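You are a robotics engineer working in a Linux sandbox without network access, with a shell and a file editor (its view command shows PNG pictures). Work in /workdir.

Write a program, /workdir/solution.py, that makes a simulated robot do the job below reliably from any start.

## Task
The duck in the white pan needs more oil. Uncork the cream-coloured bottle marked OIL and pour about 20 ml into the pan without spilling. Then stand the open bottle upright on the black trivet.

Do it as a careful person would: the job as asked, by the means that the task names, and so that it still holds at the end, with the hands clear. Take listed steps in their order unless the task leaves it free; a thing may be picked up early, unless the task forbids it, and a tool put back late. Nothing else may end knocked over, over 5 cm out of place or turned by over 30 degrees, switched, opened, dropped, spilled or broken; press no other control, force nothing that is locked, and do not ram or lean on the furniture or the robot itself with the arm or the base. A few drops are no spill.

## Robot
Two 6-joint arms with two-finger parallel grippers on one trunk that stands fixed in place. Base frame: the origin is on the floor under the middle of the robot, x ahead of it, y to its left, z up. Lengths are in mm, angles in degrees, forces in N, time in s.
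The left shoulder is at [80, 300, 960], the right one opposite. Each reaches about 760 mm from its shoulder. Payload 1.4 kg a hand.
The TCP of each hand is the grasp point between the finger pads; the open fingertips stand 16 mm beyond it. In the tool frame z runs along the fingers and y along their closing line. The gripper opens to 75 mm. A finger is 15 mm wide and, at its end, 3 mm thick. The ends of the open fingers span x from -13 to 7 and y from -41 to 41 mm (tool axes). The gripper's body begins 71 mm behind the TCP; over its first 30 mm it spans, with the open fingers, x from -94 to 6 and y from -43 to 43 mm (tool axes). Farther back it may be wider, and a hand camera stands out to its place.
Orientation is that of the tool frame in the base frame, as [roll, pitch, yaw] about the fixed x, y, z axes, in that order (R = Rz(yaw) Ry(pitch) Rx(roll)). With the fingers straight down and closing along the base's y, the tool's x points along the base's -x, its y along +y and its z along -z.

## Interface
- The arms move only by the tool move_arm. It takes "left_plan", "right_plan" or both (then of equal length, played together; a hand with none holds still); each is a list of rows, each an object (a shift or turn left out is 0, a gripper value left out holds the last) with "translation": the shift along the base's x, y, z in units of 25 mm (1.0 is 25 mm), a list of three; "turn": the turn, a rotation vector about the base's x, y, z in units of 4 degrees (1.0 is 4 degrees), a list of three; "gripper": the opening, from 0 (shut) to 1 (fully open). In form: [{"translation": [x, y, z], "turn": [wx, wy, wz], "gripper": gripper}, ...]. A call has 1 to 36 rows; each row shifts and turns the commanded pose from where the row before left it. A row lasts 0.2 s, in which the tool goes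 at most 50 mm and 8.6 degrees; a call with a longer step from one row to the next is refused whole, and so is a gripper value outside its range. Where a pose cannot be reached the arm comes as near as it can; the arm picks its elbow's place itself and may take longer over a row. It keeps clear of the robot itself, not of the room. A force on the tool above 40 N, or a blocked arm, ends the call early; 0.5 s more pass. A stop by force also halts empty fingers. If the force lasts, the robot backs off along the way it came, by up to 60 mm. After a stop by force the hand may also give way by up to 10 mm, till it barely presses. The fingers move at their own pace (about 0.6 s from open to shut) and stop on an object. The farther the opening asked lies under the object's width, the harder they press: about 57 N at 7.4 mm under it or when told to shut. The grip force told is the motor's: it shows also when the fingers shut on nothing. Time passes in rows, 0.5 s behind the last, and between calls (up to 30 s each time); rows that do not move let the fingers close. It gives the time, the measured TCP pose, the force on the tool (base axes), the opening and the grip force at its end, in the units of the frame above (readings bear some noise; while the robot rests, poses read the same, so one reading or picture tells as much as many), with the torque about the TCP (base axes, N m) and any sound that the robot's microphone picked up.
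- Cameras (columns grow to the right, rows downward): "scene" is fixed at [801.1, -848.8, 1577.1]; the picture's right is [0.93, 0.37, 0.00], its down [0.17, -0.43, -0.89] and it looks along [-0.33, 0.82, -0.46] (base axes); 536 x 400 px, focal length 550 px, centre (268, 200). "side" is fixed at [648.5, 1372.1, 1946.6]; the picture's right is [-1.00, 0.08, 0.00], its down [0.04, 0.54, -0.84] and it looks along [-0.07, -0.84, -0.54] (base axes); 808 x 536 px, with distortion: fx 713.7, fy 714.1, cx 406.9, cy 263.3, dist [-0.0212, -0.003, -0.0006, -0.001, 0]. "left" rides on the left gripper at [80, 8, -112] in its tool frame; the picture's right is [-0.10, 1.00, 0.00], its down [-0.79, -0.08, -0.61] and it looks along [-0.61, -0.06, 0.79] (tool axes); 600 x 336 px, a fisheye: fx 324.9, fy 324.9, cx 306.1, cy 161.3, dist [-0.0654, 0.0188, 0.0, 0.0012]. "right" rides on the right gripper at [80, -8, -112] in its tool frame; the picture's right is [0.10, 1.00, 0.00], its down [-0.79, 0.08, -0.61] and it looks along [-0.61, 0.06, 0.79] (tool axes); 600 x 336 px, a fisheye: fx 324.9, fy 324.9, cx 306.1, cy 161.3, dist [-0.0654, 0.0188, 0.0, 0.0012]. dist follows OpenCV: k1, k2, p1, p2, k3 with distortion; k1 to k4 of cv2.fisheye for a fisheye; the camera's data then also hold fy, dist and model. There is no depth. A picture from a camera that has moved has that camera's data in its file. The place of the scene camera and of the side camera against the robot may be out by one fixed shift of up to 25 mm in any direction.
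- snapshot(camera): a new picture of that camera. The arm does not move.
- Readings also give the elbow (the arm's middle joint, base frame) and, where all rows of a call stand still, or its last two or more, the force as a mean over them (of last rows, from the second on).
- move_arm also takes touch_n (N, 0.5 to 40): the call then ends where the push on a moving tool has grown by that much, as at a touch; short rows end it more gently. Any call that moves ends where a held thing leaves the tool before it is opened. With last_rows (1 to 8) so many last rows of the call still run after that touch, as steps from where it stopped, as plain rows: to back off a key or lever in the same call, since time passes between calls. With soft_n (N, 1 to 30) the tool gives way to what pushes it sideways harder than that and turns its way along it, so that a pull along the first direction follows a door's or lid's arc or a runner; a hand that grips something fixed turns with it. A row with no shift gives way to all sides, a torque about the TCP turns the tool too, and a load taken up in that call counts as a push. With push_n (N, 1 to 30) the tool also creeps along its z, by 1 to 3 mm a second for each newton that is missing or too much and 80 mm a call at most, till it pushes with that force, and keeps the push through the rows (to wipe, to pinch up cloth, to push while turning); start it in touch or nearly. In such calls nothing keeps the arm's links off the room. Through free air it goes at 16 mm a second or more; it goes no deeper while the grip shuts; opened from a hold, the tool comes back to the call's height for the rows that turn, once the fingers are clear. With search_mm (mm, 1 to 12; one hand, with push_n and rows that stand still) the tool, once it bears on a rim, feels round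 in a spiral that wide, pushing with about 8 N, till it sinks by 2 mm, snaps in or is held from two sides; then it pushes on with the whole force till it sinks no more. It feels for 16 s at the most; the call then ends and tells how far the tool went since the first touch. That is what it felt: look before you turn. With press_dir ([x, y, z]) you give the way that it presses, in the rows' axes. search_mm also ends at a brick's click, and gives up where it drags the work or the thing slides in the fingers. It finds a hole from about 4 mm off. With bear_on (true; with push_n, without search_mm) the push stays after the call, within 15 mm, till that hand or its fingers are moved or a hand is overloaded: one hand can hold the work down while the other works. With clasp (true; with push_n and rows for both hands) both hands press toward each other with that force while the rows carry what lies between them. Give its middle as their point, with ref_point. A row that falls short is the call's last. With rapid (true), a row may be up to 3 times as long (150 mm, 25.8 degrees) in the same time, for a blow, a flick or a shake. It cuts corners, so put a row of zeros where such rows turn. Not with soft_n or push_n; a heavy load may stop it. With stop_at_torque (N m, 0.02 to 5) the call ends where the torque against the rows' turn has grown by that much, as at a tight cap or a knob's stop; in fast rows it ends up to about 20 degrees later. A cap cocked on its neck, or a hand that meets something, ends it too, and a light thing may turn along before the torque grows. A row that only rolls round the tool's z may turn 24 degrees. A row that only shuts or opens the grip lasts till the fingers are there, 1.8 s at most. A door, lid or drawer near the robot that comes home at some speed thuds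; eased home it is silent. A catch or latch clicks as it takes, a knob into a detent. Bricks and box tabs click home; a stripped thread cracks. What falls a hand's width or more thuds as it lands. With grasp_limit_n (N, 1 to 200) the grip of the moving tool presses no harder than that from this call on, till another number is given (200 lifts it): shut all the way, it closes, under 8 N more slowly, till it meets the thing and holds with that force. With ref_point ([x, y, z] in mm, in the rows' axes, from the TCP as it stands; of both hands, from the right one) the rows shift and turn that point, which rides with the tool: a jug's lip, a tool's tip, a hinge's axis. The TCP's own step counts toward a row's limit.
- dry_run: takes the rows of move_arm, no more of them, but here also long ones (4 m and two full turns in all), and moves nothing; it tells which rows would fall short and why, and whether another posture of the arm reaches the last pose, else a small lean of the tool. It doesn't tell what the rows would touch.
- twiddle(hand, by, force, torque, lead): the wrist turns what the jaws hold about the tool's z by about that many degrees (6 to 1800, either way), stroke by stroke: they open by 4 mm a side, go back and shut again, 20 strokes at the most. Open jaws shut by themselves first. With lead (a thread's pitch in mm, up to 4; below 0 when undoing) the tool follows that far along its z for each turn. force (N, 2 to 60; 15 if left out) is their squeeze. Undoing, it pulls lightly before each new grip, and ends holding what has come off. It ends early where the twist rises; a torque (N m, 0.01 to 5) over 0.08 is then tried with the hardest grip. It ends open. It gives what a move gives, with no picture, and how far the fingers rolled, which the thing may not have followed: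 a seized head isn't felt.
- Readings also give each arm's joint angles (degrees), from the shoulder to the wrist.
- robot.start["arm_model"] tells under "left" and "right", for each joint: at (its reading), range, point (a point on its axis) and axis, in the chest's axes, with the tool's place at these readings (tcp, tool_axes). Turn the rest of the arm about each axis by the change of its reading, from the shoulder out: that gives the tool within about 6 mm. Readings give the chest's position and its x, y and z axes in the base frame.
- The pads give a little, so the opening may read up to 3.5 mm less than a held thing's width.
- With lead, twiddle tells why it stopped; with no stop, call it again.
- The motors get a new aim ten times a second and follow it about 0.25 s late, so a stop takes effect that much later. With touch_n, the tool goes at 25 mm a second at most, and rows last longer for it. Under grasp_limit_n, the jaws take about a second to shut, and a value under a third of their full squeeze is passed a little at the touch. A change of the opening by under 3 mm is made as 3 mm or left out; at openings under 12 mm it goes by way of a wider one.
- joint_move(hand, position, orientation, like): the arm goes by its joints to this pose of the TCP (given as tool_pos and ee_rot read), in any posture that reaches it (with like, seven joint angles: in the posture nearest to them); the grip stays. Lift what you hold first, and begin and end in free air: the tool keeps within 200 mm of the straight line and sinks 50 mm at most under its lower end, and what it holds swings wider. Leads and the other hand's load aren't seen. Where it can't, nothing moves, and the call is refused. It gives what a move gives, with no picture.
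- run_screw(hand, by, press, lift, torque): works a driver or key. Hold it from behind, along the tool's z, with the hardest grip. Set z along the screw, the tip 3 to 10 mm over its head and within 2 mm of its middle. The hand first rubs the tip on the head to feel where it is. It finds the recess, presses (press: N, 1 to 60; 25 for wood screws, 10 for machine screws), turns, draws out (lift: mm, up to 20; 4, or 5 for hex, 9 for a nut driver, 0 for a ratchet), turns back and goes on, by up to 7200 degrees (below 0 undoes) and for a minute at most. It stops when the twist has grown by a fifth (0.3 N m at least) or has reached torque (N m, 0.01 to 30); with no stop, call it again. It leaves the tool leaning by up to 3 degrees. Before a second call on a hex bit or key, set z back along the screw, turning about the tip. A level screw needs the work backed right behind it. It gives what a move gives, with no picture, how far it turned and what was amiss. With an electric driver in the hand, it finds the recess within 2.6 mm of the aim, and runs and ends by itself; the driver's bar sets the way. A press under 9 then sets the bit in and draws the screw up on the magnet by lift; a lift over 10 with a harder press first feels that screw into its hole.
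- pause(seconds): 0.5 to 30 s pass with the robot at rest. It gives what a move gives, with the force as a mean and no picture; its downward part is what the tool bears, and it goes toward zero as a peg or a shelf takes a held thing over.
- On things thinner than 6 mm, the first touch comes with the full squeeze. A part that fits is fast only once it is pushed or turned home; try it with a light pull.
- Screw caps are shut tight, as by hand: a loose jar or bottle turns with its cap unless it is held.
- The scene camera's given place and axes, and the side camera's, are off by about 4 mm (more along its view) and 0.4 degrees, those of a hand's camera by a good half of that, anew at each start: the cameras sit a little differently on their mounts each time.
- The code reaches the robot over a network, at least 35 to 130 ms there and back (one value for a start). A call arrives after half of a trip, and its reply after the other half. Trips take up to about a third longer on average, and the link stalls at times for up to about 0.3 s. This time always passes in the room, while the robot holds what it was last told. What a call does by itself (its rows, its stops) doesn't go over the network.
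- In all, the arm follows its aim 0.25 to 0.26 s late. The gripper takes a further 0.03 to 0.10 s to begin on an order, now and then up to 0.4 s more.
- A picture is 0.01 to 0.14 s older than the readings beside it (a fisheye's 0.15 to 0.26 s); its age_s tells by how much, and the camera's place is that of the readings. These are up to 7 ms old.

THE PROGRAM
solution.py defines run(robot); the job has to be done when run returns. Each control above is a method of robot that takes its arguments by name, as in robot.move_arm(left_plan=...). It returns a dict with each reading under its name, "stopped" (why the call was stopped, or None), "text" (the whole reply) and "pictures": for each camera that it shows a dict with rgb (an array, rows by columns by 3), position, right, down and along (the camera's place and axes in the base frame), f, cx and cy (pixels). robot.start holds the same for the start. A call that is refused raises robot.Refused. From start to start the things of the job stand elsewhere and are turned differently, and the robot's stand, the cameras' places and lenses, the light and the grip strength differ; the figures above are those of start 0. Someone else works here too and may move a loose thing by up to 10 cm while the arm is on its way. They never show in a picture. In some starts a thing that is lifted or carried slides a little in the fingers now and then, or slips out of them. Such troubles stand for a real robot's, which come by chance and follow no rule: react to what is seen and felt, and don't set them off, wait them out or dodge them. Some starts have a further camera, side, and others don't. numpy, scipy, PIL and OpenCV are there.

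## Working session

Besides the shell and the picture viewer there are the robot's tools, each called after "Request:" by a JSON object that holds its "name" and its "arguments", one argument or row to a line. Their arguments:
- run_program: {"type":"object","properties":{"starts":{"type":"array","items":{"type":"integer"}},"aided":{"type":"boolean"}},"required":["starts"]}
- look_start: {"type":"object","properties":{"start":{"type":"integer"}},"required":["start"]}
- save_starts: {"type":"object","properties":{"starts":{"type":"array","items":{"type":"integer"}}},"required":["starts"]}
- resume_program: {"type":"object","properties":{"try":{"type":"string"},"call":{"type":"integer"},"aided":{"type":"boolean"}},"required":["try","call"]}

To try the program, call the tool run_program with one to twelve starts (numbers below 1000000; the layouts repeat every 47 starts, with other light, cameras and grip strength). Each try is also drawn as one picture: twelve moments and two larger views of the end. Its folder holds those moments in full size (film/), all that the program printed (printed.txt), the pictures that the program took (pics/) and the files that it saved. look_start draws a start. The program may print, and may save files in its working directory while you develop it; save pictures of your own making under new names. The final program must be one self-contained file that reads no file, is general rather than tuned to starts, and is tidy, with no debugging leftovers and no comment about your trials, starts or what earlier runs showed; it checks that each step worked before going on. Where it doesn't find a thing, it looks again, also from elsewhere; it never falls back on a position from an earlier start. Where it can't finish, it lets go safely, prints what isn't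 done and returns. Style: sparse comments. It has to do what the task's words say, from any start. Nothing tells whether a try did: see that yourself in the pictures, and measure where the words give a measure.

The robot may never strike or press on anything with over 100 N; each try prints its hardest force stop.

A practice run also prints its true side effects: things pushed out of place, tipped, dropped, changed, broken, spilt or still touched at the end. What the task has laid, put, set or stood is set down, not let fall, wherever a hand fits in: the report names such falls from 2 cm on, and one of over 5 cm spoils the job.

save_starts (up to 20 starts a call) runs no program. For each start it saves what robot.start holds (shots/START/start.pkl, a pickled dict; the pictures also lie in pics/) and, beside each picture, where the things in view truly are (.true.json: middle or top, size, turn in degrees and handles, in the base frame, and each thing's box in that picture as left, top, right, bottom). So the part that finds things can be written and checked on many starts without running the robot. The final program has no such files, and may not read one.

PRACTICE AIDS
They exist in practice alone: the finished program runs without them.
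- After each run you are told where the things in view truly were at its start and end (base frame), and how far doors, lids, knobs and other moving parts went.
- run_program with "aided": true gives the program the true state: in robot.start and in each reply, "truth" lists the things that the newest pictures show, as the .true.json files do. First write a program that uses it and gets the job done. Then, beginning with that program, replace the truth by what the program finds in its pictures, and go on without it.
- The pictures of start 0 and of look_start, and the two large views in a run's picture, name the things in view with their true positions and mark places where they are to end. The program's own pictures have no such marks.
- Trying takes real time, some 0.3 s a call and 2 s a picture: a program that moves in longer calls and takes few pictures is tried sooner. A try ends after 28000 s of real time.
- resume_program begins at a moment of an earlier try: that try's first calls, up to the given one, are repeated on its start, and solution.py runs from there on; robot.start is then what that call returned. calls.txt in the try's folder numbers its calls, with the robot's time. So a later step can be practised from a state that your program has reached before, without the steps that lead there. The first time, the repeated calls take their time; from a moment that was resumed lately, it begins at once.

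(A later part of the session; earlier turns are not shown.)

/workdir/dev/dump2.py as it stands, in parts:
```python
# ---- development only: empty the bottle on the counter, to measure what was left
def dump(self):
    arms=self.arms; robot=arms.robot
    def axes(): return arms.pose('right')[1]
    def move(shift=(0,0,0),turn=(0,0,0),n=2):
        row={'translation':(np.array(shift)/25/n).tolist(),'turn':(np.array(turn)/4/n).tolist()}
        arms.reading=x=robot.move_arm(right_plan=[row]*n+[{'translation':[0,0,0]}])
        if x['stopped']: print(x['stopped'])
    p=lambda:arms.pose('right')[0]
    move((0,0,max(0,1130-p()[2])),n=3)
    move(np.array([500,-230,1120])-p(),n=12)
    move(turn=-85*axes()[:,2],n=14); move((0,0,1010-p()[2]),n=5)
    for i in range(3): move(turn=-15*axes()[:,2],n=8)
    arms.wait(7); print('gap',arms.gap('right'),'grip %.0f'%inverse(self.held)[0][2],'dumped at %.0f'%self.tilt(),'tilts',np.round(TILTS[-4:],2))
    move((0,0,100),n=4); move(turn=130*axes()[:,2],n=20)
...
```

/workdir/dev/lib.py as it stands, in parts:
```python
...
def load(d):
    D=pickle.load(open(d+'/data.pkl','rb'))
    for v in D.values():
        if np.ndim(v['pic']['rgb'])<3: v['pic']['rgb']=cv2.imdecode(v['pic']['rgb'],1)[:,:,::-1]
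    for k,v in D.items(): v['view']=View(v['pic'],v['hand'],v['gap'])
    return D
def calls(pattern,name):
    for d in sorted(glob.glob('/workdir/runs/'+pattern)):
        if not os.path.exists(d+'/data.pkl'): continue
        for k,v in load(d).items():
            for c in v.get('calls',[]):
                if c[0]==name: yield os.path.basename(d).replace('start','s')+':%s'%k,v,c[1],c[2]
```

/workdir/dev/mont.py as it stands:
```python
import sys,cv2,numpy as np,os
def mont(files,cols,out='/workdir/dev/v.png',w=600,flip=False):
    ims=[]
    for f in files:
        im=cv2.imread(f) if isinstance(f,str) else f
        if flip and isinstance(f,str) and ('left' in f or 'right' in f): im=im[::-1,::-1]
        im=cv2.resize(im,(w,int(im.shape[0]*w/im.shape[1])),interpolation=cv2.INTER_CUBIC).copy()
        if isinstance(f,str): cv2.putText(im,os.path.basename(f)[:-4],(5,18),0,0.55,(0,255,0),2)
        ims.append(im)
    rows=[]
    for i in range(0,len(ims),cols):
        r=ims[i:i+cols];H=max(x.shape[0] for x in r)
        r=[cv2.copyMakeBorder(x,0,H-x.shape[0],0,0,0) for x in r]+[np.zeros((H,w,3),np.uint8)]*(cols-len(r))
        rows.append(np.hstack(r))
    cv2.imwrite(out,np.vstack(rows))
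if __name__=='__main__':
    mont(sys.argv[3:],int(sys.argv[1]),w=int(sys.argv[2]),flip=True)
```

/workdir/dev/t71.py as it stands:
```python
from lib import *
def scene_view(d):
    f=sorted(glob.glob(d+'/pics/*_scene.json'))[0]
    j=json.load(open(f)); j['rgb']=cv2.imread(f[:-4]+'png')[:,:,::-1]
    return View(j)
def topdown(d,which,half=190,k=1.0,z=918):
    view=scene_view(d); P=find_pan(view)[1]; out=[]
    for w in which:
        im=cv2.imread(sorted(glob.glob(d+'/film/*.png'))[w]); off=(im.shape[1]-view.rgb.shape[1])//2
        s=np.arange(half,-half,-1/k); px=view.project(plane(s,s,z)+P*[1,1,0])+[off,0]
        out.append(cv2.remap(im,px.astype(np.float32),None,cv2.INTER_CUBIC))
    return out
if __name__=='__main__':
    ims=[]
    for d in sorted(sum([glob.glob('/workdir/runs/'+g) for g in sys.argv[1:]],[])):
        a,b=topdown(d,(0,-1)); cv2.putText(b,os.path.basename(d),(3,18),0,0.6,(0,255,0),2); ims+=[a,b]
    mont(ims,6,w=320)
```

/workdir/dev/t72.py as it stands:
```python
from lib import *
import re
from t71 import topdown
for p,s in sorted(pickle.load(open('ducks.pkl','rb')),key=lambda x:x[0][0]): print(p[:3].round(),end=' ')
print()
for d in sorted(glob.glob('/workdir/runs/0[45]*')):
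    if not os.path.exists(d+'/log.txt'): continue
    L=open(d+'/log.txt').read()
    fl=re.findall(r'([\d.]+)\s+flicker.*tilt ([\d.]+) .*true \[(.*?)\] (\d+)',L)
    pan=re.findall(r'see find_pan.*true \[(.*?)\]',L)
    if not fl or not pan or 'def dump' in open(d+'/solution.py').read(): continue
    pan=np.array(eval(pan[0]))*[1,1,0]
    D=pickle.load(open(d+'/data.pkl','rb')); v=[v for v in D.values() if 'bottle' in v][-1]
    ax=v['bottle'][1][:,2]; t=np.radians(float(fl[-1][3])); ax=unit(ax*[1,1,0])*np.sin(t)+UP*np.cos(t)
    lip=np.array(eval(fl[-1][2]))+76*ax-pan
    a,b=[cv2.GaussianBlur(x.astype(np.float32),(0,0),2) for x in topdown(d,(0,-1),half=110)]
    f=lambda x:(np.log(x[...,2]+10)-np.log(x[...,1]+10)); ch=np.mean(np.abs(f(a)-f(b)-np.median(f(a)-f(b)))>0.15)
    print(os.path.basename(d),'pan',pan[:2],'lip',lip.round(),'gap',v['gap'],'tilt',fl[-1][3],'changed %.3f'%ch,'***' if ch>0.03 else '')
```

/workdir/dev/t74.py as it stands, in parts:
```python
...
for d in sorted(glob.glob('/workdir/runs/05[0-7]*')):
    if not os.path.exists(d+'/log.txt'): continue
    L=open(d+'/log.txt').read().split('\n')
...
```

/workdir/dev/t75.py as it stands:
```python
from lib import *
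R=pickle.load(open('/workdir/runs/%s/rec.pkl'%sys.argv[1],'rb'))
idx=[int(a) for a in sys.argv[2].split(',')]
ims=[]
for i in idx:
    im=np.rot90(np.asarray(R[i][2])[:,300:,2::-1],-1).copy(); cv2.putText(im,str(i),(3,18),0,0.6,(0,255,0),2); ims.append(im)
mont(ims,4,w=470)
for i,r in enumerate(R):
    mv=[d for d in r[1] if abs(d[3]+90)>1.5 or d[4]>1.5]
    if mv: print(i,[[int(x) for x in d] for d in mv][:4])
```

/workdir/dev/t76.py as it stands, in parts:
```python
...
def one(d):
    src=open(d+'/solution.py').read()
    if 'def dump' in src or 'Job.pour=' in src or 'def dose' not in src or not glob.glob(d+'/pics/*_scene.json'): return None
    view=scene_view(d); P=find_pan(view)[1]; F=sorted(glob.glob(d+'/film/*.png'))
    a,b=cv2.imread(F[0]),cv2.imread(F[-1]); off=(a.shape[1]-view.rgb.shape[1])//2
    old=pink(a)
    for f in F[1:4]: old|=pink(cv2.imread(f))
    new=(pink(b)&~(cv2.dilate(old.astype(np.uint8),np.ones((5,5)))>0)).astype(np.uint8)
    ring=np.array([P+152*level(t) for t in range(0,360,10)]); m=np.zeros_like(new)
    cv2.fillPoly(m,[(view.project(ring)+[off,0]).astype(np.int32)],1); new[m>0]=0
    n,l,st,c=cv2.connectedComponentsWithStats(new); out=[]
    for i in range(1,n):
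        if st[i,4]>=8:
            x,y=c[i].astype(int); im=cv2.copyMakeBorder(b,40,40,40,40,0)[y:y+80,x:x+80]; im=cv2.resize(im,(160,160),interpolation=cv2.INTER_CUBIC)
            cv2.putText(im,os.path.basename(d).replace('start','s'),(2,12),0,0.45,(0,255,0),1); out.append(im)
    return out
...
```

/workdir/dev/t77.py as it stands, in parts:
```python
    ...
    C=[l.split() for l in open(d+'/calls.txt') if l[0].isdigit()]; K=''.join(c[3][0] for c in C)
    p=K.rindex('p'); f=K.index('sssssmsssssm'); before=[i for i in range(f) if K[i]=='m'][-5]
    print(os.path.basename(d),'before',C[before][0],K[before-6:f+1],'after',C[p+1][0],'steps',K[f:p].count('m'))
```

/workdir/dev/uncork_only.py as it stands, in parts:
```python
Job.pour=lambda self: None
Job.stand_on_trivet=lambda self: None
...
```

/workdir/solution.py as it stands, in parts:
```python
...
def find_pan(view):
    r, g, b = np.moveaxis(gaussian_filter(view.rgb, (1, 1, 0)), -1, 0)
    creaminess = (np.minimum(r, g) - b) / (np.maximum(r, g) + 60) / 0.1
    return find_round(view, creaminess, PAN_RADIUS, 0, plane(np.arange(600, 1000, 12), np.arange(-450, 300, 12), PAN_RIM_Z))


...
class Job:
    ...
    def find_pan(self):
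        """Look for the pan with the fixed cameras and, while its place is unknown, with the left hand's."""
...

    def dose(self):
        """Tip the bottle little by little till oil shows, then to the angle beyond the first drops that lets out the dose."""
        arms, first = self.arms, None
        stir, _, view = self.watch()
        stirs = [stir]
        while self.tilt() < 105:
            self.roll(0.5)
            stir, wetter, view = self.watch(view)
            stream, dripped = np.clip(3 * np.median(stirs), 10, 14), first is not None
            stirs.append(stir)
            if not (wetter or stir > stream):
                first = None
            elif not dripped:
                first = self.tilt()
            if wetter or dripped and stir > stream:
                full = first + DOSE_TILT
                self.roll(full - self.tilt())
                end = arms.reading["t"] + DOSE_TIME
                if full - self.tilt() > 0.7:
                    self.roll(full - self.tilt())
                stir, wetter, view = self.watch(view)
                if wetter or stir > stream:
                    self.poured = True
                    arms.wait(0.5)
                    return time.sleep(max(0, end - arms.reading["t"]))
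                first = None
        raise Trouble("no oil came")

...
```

```bash
cd /workdir/dev && timeout 550 python t72.py | cut -c1-900
```

```text
[-105.  -26.  921.] [-102.   64.  924.] [-90. -80. 921.] [-85.   3. 919.] [-80. -44. 923.] [-79.  66. 920.] [-72. 103. 924.] [-66. -98. 924.] [-66. -60. 920.] [-64.  76. 920.] [-61. -13. 918.] [ -50. -108.  921.] [-42. -84. 922.] [-10. -89. 925.] [ -9. -60. 918.] [ -5. -32. 922.] [   4. -114.  924.] [ 12.   1. 918.] [ 18. -45. 924.] [ 22. -90. 919.] [  33. -105.  924.] [ 36. -58. 923.] [ 63. -62. 922.] 
041_start10 pan [770. -60.] lip [-40. -38. 999.] gap 42.6 tilt 92 changed 0.075 ***
041_start15 pan [ 820. -210.] lip [ -64.   -4. 1032.] gap 42.7 tilt 89 changed 0.057 ***
041_start19 pan [770. -10.] lip [ -63.  -62. 1028.] gap 48.6 tilt 97 changed 0.565 ***
041_start20 pan [ 770. -160.] lip [ -67.  -24. 1028.] gap 48.3 tilt 91 changed 0.342 ***
042_start10 pan [770. -60.] lip [-47. -39. 995.] gap 42.6 tilt 90 changed 0.366 ***
042_start19 pan [770. -10.] lip [ -55.  -62. 1022.] gap 48.6 tilt 89 changed 0.448 ***
042_start20 pan [ 770. -160.] lip [ -73.  -20. 1040.] gap 48.5 tilt 92 changed 0.427 ***
042_start22 pan [ 770. -110.] lip [ -51.  -26. 1038.] gap 42.7 tilt 87 changed 0.060 ***
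046_start10 pan [770. -60.] lip [-33.  33. 998.] gap 42.6 tilt 92 changed 0.407 ***
046_start20 pan [ 770. -160.] lip [ -20.   23. 1033.] gap 48.5 tilt 92 changed 0.051 ***
046_start25 pan [770. -10.] lip [ -47.   22. 1008.] gap 42.6 tilt 90 changed 0.205 ***
046_start31 pan [ 820. -210.] lip [ -39.   32. 1008.] gap 48.6 tilt 92 changed 0.087 ***
046_start4 pan [770.  40.] lip [ -67.    5. 1027.] gap 48.4 tilt 91 changed 0.082 ***
046_start8 pan [770.  40.] lip [-71.  17. 997.] gap 48.5 tilt 92 changed 0.044 ***
047_start23 pan [ 770. -110.] lip [-206.   -4. 1041.] gap 48.4 tilt 92 changed 0.136 ***
047_start24 pan [ 770. -160.] lip [-210.   47. 1045.] gap 48.3 tilt 92 changed 0.001 
047_start26 pan [770. -60.] lip [-194.  -60. 1039.] gap 48.4 tilt 90 changed 0.007 
047_start27 pan [770. -60.] lip [-211.  -51. 1038.] gap 42.7 tilt 91 changed 0.010 
047_start28 pan [770. -10.] lip [-203. -102. 1044.] gap 42.8 tilt 93 changed 0.018 
047_start29 pan [770. -10.] lip [-206. -103. 1039.] gap 48.6 tilt 92 changed 0.001 
047_start30 pan [ 770. -160.] lip [-214.   45. 1043.] gap 42.6 tilt 90 changed 0.000 
047_start32 pan [ 770. -160.] lip [-187.   43. 1038.] gap 48.6 tilt 92 changed 0.019 
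050_start47 pan [770. -60.] lip [ -96.   20. 1047.] gap 42.4 tilt 90 changed 0.420 ***
050_start48 pan [ 770. -110.] lip [ -40.   88. 1025.] gap 48.4 tilt 90 changed 0.120 ***
050_start49 pan [770. -60.] lip [ -96.   18. 1046.] gap 48.7 tilt 91 changed 0.130 ***
050_start51 pan [770.  40.] lip [ -95.   22. 1037.] gap 48.6 tilt 88 changed 0.298 ***
050_start54 pan [ 820. -210.] lip [-105.   18. 1056.] gap 42.7 tilt 91 changed 0.069 ***
050_start58 pan [ 770. -160.] lip [ -19.   87. 1024.] gap 48.3 tilt 90 changed 0.419 ***
050_start60 pan [ 770. -160.] lip [ -27.   86. 1029.] gap 48.6 tilt 89 changed 0.047 ***
050_start61 pan [ 770. -160.] lip [ -17.   92. 1033.] gap 42.5 tilt 87 changed 0.132 ***
050_start64 pan [ 770. -160.] lip [ -21.   83. 1034.] gap 42.7 tilt 88 changed 0.145 ***
050_start68 pan [ 770. -110.] lip [ -40.   79. 1030.] gap 42.5 tilt 92 changed 0.410 ***
050_start75 pan [770. -10.] lip [ -94.   31. 1019.] gap 42.7 tilt 104 changed 0.567 ***
050_start82 pan [770. -60.] lip [ -98.   23. 1042.] gap 42.9 tilt 87 changed 0.067 ***
051_start100 pan [770. -60.] lip [ -26.   -5. 1022.] gap 48.4 tilt 89 changed 0.042 ***
051_start101 pan [ 820. -210.] lip [ -44.  -14. 1037.] gap 42.8 tilt 88 changed 0.038 ***
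051_start104 pan [770. -60.] lip [ -30.   -6. 1027.] gap 42.7 tilt 90 changed 0.046 ***
051_start105 pan [ 770. -160.] lip [ -27.  -15. 1041.] gap 42.6 tilt 92 changed 0.071 ***
051_start106 pan [770. -60.] lip [ -26.  -22. 1042.] gap 48.6 tilt 87 changed 0.429 ***
051_start110 pan [770. -60.] lip [ -23.  -15. 1043.] gap 48.4 tilt 86 changed 0.055 ***
051_start94 pan [770. -60.] lip [ -33.  -11. 1038.] gap 42.8 tilt 88 changed 0.182 ***
051_start95 pan [ 770. -110.] lip [ -31.   -9. 1031.] gap 48.5 tilt 92 changed 0.401 ***
051_start96 pan [770. -60.] lip [ -32.  -21. 1040.] gap 48.6 tilt 90 changed 0.459 ***
051_start97 pan [770. -60.] lip [ -30.  -12. 1025.] gap 42.7 tilt 90 changed 0.032 ***
051_start98 pan [770.  40.] lip [ -61.  -26. 1032.] gap 48.5 tilt 91 changed 0.445 ***
051_start99 pan [770. -60.] lip [ -21.  -29. 1049.] gap 42.6 tilt 86 changed 0.038 ***
052_start141 pan [770. -60.] lip [-220.  -73. 1047.] gap 42.8 tilt 86 changed 0.016 
052_start142 pan [ 770. -110.] lip [-211.  -27. 1042.] gap 48.6 tilt 89 changed 0.050 ***
052_start143 pan [770. -60.] lip [-204.  -77. 1052.] gap 48.5 tilt 82 changed 0.040 ***
052_start144 pan [770. -60.] lip [-209.  -82. 1040.] gap 42.6 tilt 90 changed 0.039 ***
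052_start146 pan [770. -60.] lip [-200.  -71. 1048.] gap 42.7 tilt 89 changed 0.035 ***
052_start147 pan [770. -60.] lip [-199.  -79. 1045.] gap 48.4 tilt 89 changed 0.042 ***
052_start151 pan [770. -60.] lip [-193.  -75. 1035.] gap 42.6 tilt 92 changed 0.199 ***
052_start152 pan [ 770. -160.] lip [-211.   22. 1032.] gap 42.6 tilt 105 changed 0.000 
052_start153 pan [770. -60.] lip [-208.  -73. 1045.] gap 48.6 tilt 88 changed 0.038 ***
053_start188 pan [770. -60.] lip [ -38.   -9. 1043.] gap 42.8 tilt 89 changed 0.053 ***
053_start189 pan [ 770. -110.] lip [ -33.   -6. 1042.] gap 48.6 tilt 94 changed 0.147 ***
053_start192 pan [770.  40.] lip [ -63.  -19. 1025.] gap 48.7 tilt 93 changed 0.083 ***
053_start193 pan [770. -60.] lip [ -29.  -33. 1050.] gap 48.6 tilt 94 changed 0.067 ***
053_start195 pan [ 820. -210.] lip [ -51.   -7. 1026.] gap 42.8 tilt 93 changed 0.406 ***
053_start197 pan [ 820. -210.] lip [ -39.   -5. 1029.] gap 48.4 tilt 94 changed 0.054 ***
053_start199 pan [ 770. -160.] lip [ -28.   -6. 1042.] gap 42.7 tilt 91 changed 0.043 ***
053_start204 pan [770. -60.] lip [ -25.  -10. 1035.] gap 48.5 tilt 91 changed 0.431 ***
053_start207 pan [770. -10.] lip [ -48.  -18. 1033.] gap 48.5 tilt 92 changed 0.049 ***
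053_start210 pan [ 770. -110.] lip [ -23.   -3. 1038.] gap 42.7 tilt 91 changed 0.054 ***
053_start223 pan [770. -60.] lip [ -41.   -2. 1031.] gap 42.9 tilt 91 changed 0.060 ***
053_start225 pan [770. -60.] lip [ -26.    3. 1015.] gap 42.6 tilt 93 changed 0.052 ***
```

```bash
cd /workdir/dev && python t75.py 070_start43 2,5,8,9,10,11,12,13 | cut -c1-260; python - <<'E'
import pickle,numpy as np
np.set_printoptions(precision=1,suppress=True,linewidth=200)
for p,s in sorted(pickle.load(open('ducks.pkl','rb')),key=lambda x:x[0][0]): print(p,s)
E
```

```text
10 [[767, -93, 922, -92, 0], [808, -120, 923, -87, 0]]
11 [[767, -96, 923, -94, 1], [808, -124, 924, -77, 1], [713, -80, 921, -96, 12]]
12 [[762, -123, 919, -92, 2], [767, -97, 922, -96, 0], [809, -125, 924, -62, 4], [693, -104, 924, -91, 3]]
13 [[761, -124, 919, -93, 2], [792, -151, 919, -92, 0], [767, -97, 922, -96, 0], [811, -130, 925, -52, 3]]
14 [[694, -103, 925, -75, 1], [716, -125, 924, -81, 75], [729, -144, 922, -105, 0], [684, -74, 921, -108, 85]]
15 [[684, -127, 921, -113, 18], [719, -170, 921, -84, 0], [693, -98, 924, -86, 4], [674, -83, 922, -89, 88]]
16 [[703, -158, 924, -88, 0], [686, -130, 922, -111, 110], [672, -90, 921, -133, 84], [693, -100, 926, -55, 1]]
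17 [[689, -130, 921, -121, 24], [672, -89, 921, -105, 88], [719, -170, 921, -85, 0], [700, -92, 925, 41, 9]]
[-105.  -26.  921.  -90.    0.] [22.0, 25.0, 23.0]
[-102.   64.  924.  -90.    0.] [25.0, 32.0, 28.0]
[-90. -80. 921. -90.   0.] [32.0, 19.0, 22.0]
[-85.   3. 919. -90.   0.] [30.0, 38.0, 19.0]
[-80. -44. 923. -90.   0.] [31.0, 25.0, 27.0]
[-79.  66. 920. -90.   0.] [33.0, 23.0, 21.0]
[-72. 103. 924. -90.   4.] [30.0, 31.0, 28.0]
[-66. -98. 924. -90.   0.] [35.0, 16.0, 29.0]
[-66. -60. 920. -90.   0.] [34.0, 25.0, 20.0]
[-64.  76. 920. -90.   0.] [41.0, 31.0, 21.0]
[-61. -13. 918. -90.   0.] [22.0, 32.0, 16.0]
[ -50. -108.  921.  -90.    0.] [23.0, 14.0, 22.0]
[-42. -84. 922. -90.   0.] [35.0, 25.0, 25.0]
[-10. -89. 925. -90.   0.] [25.0, 27.0, 31.0]
[ -9. -60. 918. -90.   0.] [34.0, 33.0, 17.0]
[ -5. -32. 922. -90.   0.] [31.0, 39.0, 25.0]
[   4. -114.  924.  -90.    0.] [22.0, 22.0, 28.0]
[ 12.   1. 918. -90.   0.] [34.0, 34.0, 17.0]
[ 18. -45. 924. -90.   0.] [36.0, 30.0, 29.0]
[ 22. -90. 919. -90.   0.] [32.0, 33.0, 19.0]
[  33. -105.  924.  -90.    0.] [33.0, 21.0, 28.0]
[ 36. -58. 923. -90.   0.] [27.0, 25.0, 27.0]
[ 63. -62. 922. -90.   0.] [31.0, 22.0, 25.0]
```

View /workdir/dev/v.png

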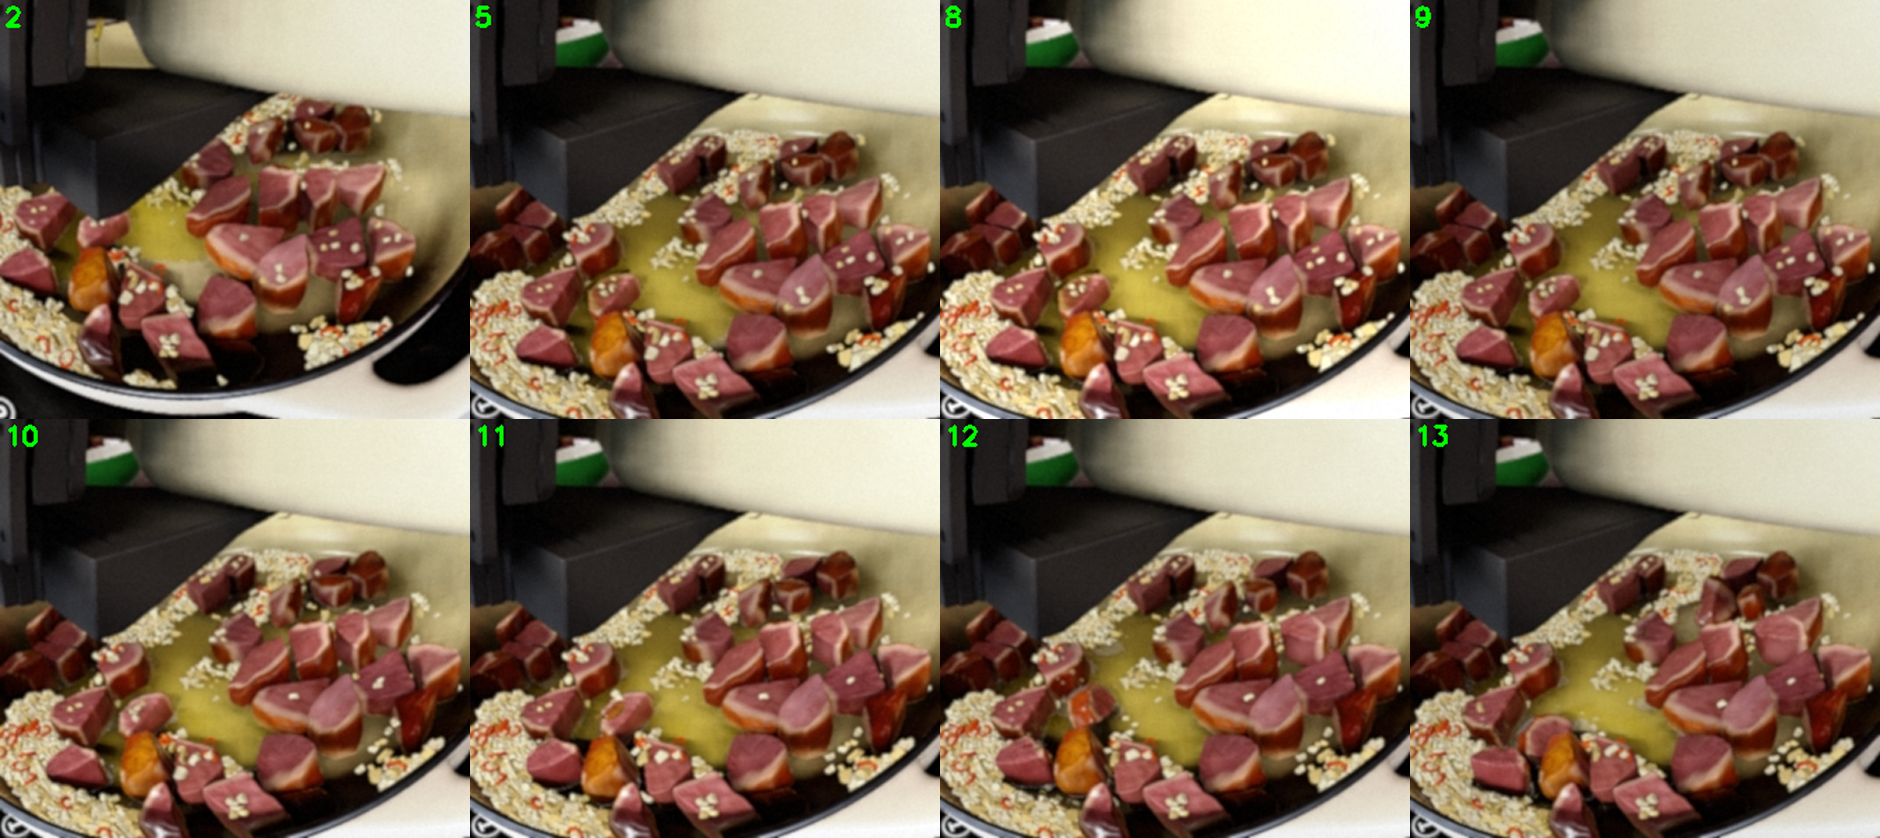

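```bash
cd /workdir/dev && cat > t87.py <<'E'
from lib import *
R=pickle.load(open('/workdir/runs/%s/rec.pkl'%sys.argv[1],'rb'))
idx=[int(a) for a in sys.argv[2].split(',')]
ims=[]
g=lambda i: cv2.GaussianBlur(np.rot90(np.asarray(R[i][2])[:,300:,2::-1],-1).astype(np.float32),(0,0),0.7)
for i in idx:
    a,b=g(i-1),g(i); a*=b.mean()/a.mean()
    im=np.clip(np.abs(a-b)*5,0,255).astype(np.uint8); cv2.putText(im,str(i),(3,18),0,0.6,(0,255,0),2); ims.append(im)
mont(ims,4,w=450)
E
python t87.py 070_start43 6,7,8,9,10,11,12,13
```

```text
(no output)
```

View /workdir/dev/v.png

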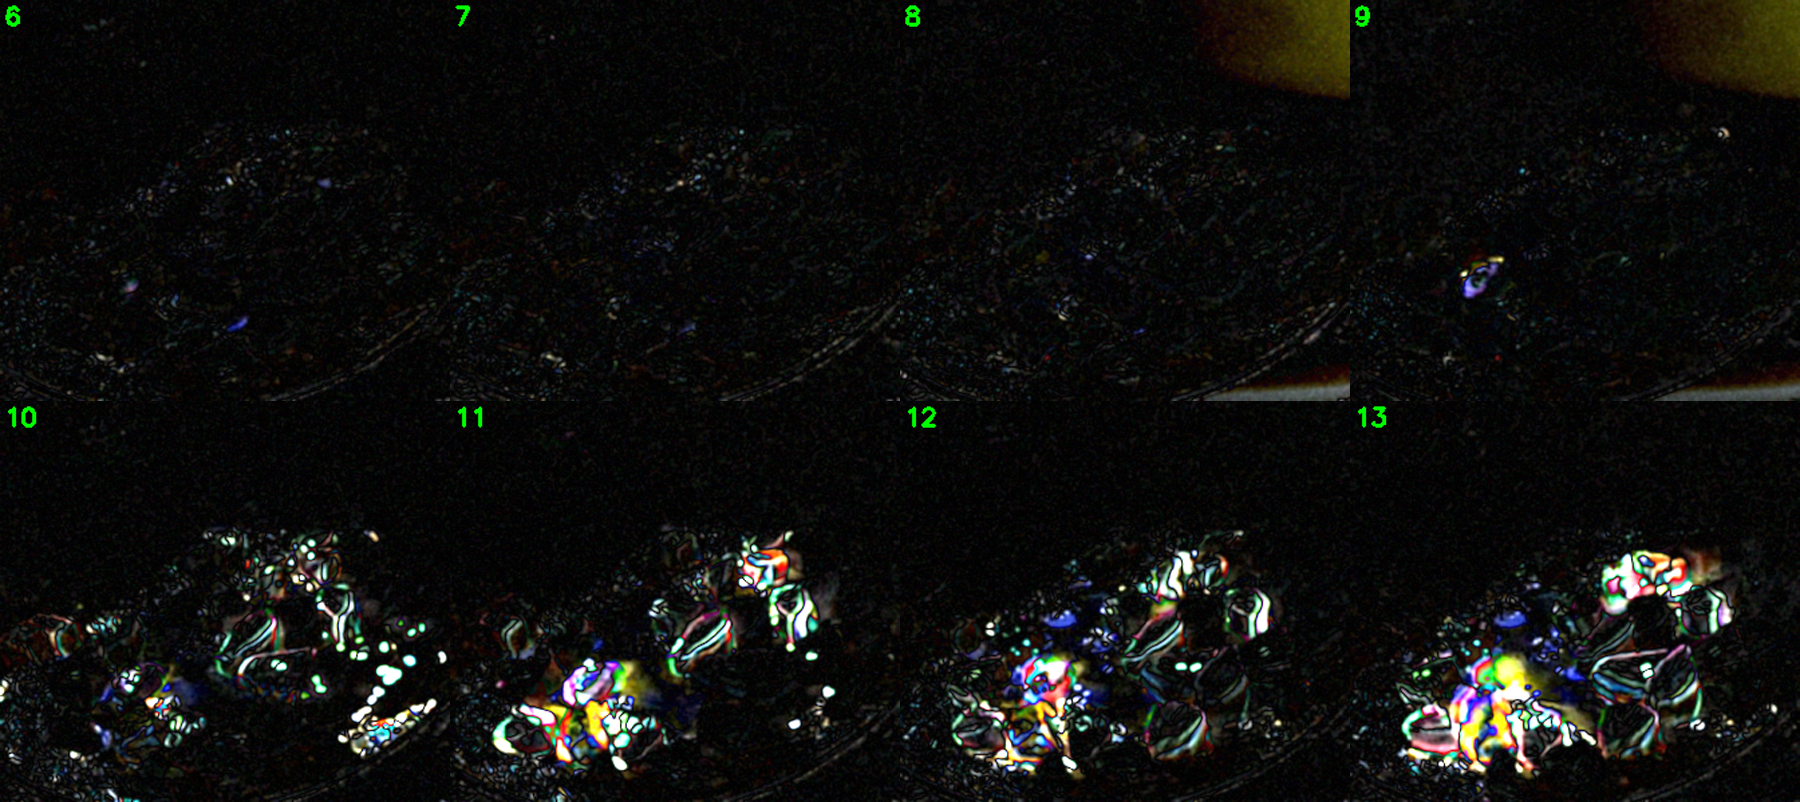

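```bash
cd /workdir/dev && cat > t88.py <<'E'
from lib import *
from t71 import topdown
def changed(d):
    a,b=[cv2.GaussianBlur(x.astype(np.float32),(0,0),2) for x in topdown(d,(0,-1),half=110)]
    f=lambda x:(np.log(x[...,2]+10)-np.log(x[...,1]+10)); return np.mean(np.abs(f(a)-f(b)-np.median(f(a)-f(b)))>0.15)
if __name__=='__main__':
    ims=[]
    for d in sorted(sum([glob.glob('/workdir/runs/'+g) for g in sys.argv[1:]],[])):
        a,b=topdown(d,(0,-1),half=140,k=1.1); cv2.putText(b,os.path.basename(d)+' %.2f'%changed(d),(3,18),0,0.55,(0,255,0),2); ims+=[a,b]
    mont(ims,6,w=308)
E
python t88.py 050_start{48,58,60,61,64,68,49,54,82} 046_start{25,31,4}
```

```text
(no output)
```

View /workdir/dev/v.png

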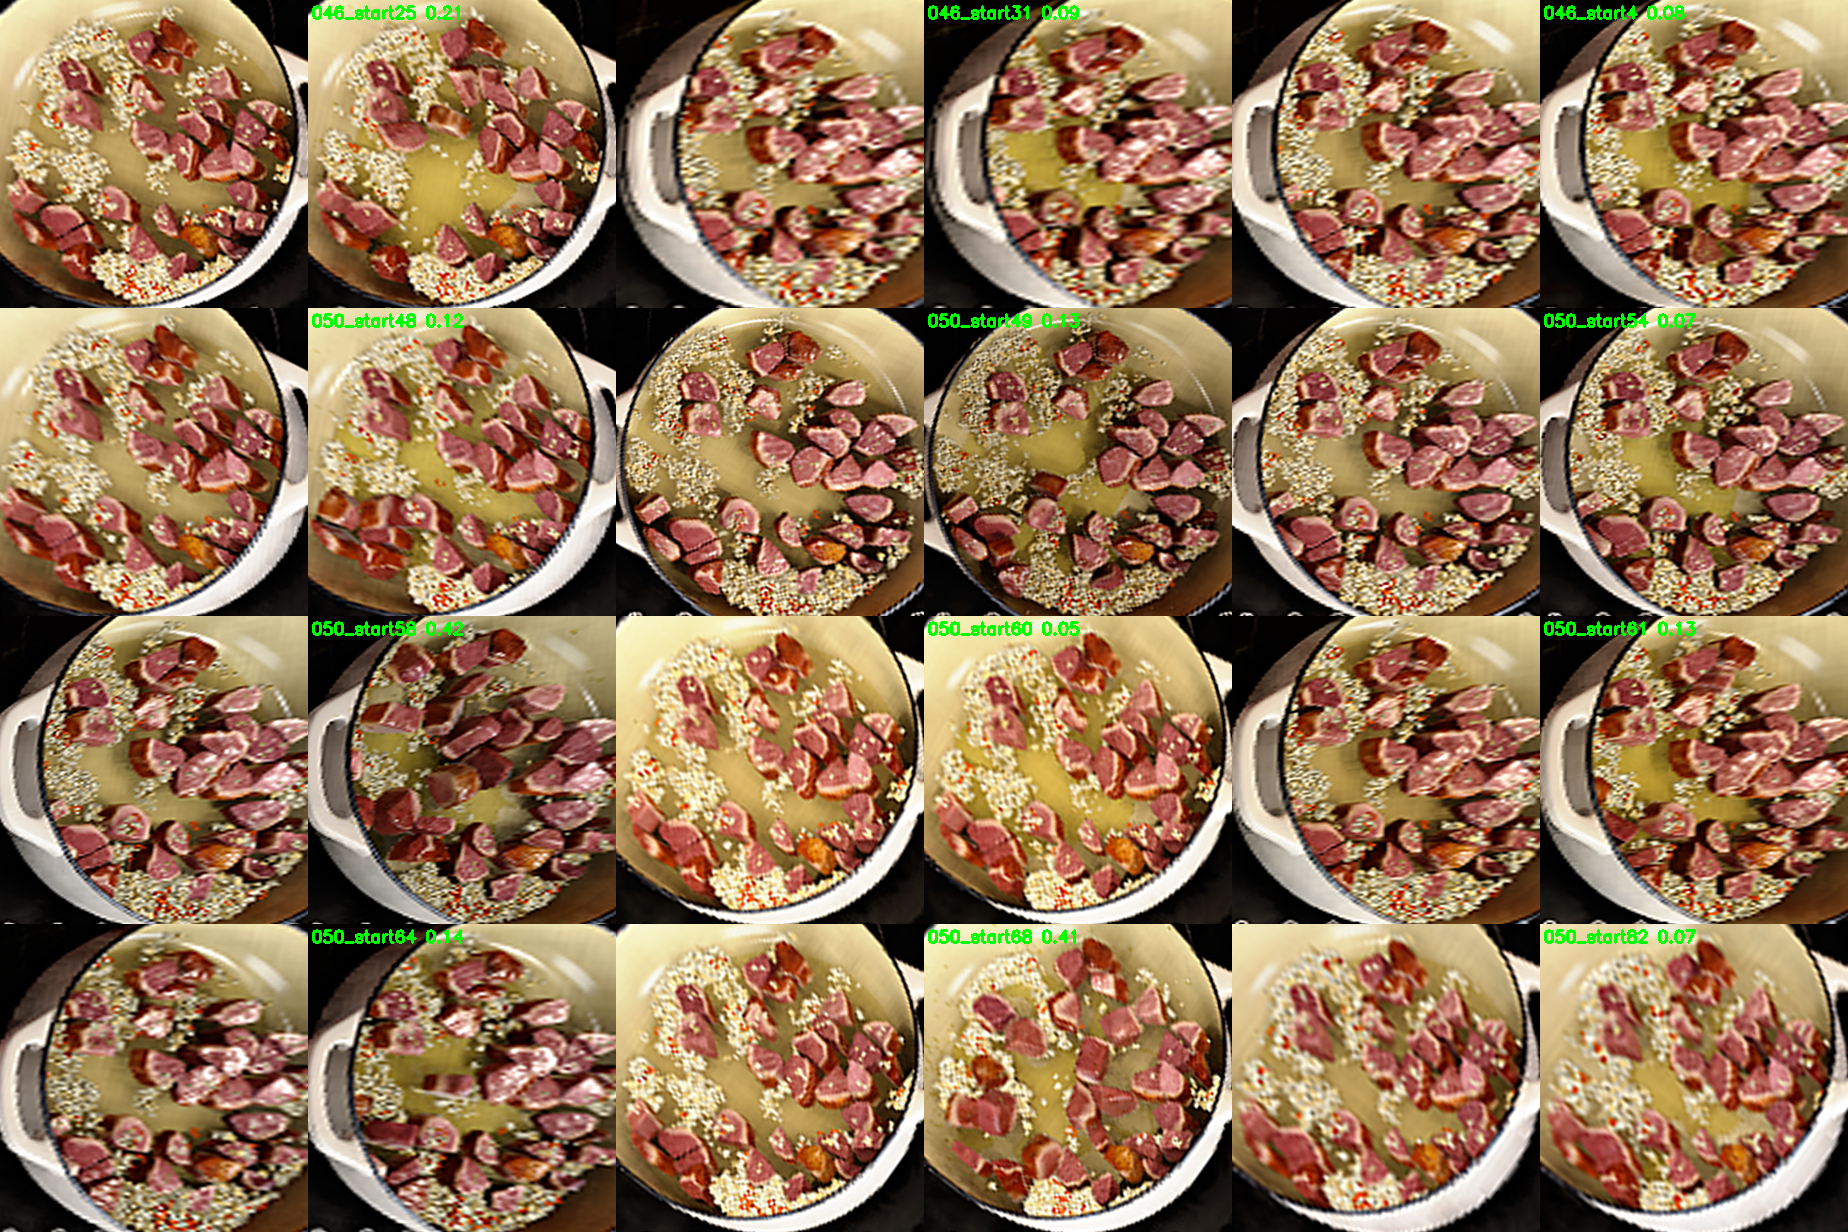

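```bash
cd /workdir && python - <<'E'
import cv2,numpy as np,glob
F=sorted(glob.glob('runs/102_start1027/film/*.png'))
ims=[cv2.imread(F[i]) for i in (0,9,10,11)]
print(ims[0].shape)
ims=[cv2.resize(i[200:400,20:330],None,fx=2.6,fy=2.6,interpolation=cv2.INTER_CUBIC) for i in ims]
cv2.imwrite('/tmp/v.png',np.vstack([np.hstack(ims[:2]),np.hstack(ims[2:])]))
E
tail -n 32 runs/102_start1027/calls.txt | tr '\n' ';'
```

```text
(400, 640, 3)
205 131.9 s snapshot;206 132.0 s snapshot;207 132.1 s snapshot;208 132.3 s snapshot;209 132.4 s snapshot;210 133.6 s move_arm;211 133.6 s snapshot;212 133.7 s snapshot;213 133.9 s snapshot;214 134.0 s snapshot;215 134.1 s snapshot;216 135.4 s pause;217 139.2 s move_arm;218 139.2 s snapshot;219 139.5 s snapshot;220 142.6 s move_arm;221 142.6 s snapshot;222 144.6 s move_arm;223 145.6 s move_arm;224 145.6 s snapshot;225 146.8 s move_arm;226 147.6 s move_arm;227 148.4 s move_arm;228 149.1 s move_arm;229 149.2 s snapshot;230 150.4 s move_arm;231 151.5 s move_arm;232 153.1 s move_arm;233 154.7 s move_arm;234 156.0 s move_arm;235 156.1 s snapshot;236 156.5 s snapshot;
```

View /tmp/v.png

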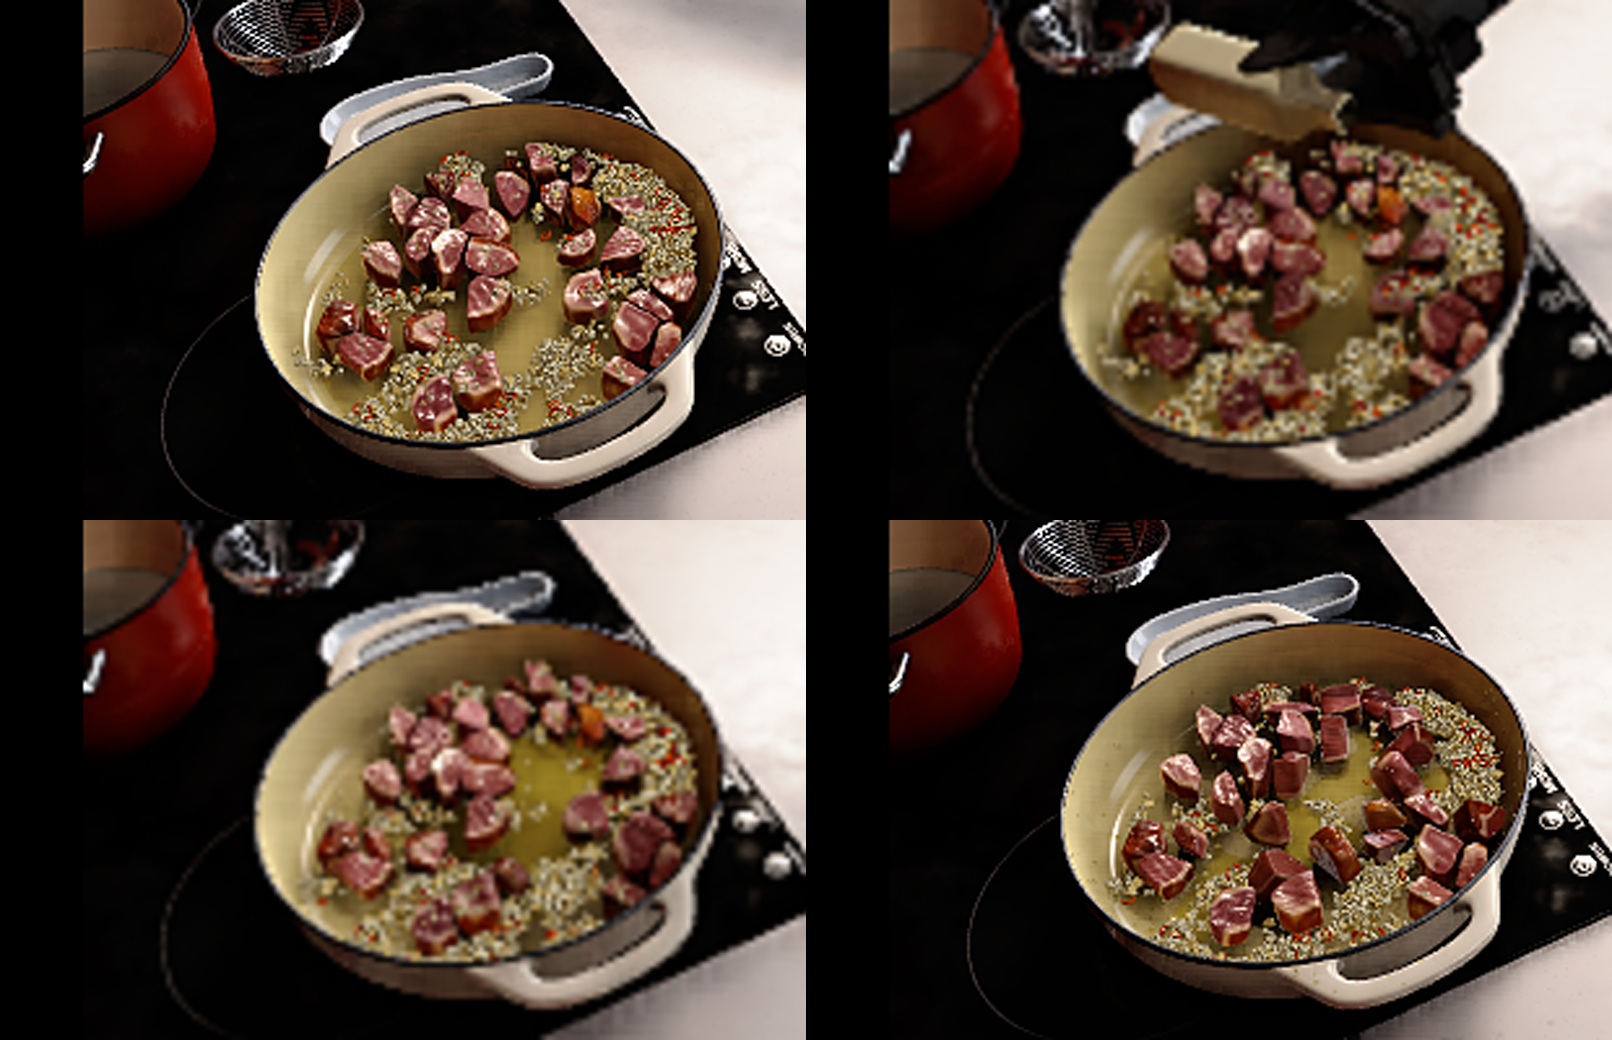

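```bash
cd /workdir && python - <<'E'
import cv2,numpy as np,glob,sys
sys.path.insert(0,'dev')
from mont import mont
F=sorted(glob.glob('runs/102_start1027/pics/*_right.png'))
import json
print([ (f[-13:-10]) for f in F[-30:]])
ims=[]
for f in [F[i] for i in (-29,-24,-19,-14,-13,-9,-8,-7,-6,-5,-4,-3)]:
    im=np.rot90(cv2.imread(f)[:,200:],-1).copy(); cv2.putText(im,f[-13:-10]+' z%.0f'%json.load(open(f[:-3]+'json'))['position'][2],(3,18),0,0.6,(0,255,0),2); ims.append(im)
mont(ims,6,w=320)
E
```

```text
['204', '205', '207', '208', '209', '210', '211', '213', '214', '215', '216', '217', '220', '221', '222', '223', '224', '226', '227', '228', '229', '230', '232', '233', '234', '235', '236', '240', '243', '260']
```

View /workdir/dev/v.png

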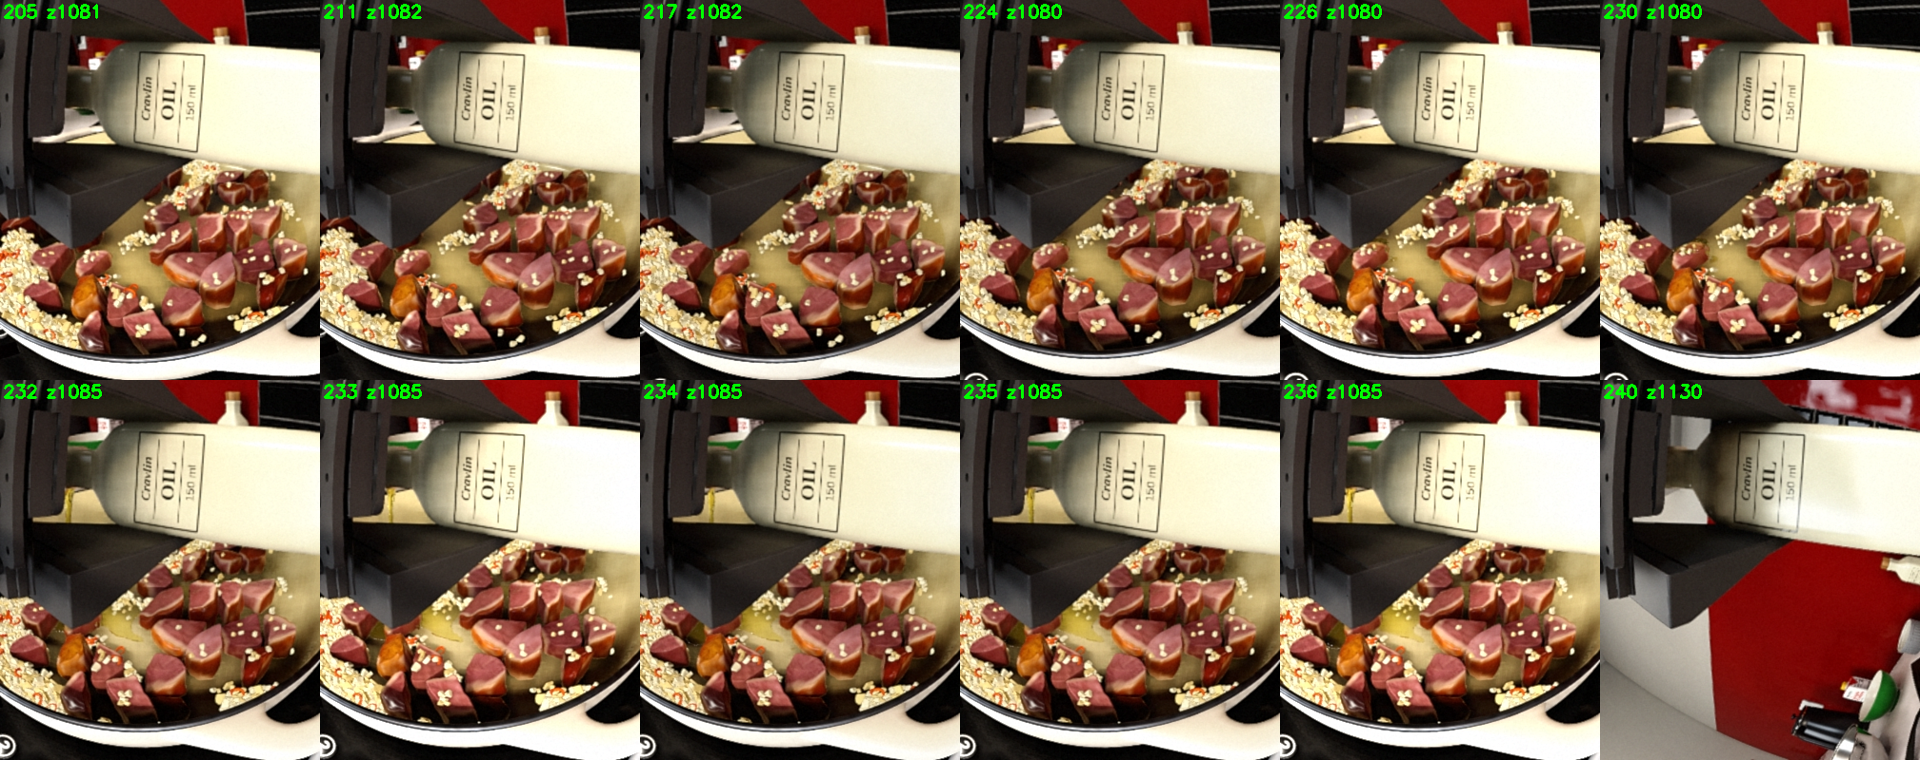

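```bash
cd /workdir/dev && cat > t89.py <<'E'
from lib import *
import re
from t71 import scene_view
from t88 import changed
from multiprocessing import Pool
def one(d):
    src=open(d+'/solution.py').read()
    if 'def dump' in src or 'Job.pour=' in src or 'def dose' not in src or not glob.glob(d+'/pics/*_scene.json'): return None
    C=[l.split() for l in open(d+'/calls.txt') if l[0].isdigit()]; K=''.join(c[3][0] for c in C)
    if 'p' not in K or 'sssssmsssssm' not in K: return None
    after=float(C[-1][1])-float(C[K.rindex('p')][1])
    P=find_pan(scene_view(d))[1]; P=np.array([round((P[0]-20)/50)*50+20,round((P[1]+10)/50)*50-10])
    gap=lip=None
    if os.path.exists(d+'/log.txt'):
        L=open(d+'/log.txt').read()
        g=re.findall(r'right \d+/\d+ .*?gap (4[\d.]+)',L); gap=g and float(g[-1])
    return os.path.basename(d),tuple(P),gap,after,changed(d)
if __name__=='__main__':
    D=sorted(sum([glob.glob('/workdir/runs/'+g) for g in sys.argv[1:]],[]))
    with Pool(2) as p: R=[r for r in p.map(one,D) if r]
    pickle.dump(R,open('t89.pkl','wb'))
    for P in sorted({r[1] for r in R}):
        S=sorted([r for r in R if r[1]==P],key=lambda r:r[4])
        print(tuple(map(int,P)),len(S),'stirred',sum(r[4]>0.1 for r in S),'heavy',sum(r[4]>0.28 for r in S),' '.join('%d%s'%(100*r[4],{None:'',0:''}.get(r[2] or None,'w' if (r[2] or 0)>45 else 'n')) for r in S))
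    print('after',np.percentile([r[3] for r in R],[10,50,90]))
E
timeout 570 python t89.py '05[1-9]_*' '076*' '077*' '102*'
```

```text
(720, -60) 2 stirred 1 heavy 1 5 42w
(770, -160) 12 stirred 0 heavy 0 4n 4 4 4 5 5 5 5 6 7n 7 8
(770, -110) 8 stirred 4 heavy 2 5w 5n 5 8 14w 18 40w 46
(770, -60) 37 stirred 10 heavy 7 1n 3n 3n 3 3 3 3w 3n 3n 4w 4w 4 4n 5 5n 5 5n 5w 5 5 5 5n 6 6w 6 8 8 16 18n 19n 41 41 43w 43 45 45w 47
(770, -10) 9 stirred 4 heavy 4 4w 6 6 7 9 35 42 42 46
(770, 40) 3 stirred 1 heavy 1 7 8w 44w
(820, -210) 5 stirred 3 heavy 3 3n 9 34 40n 43
(870, -210) 1 stirred 0 heavy 0 5w
after [21.1 23.2 26.8]
```

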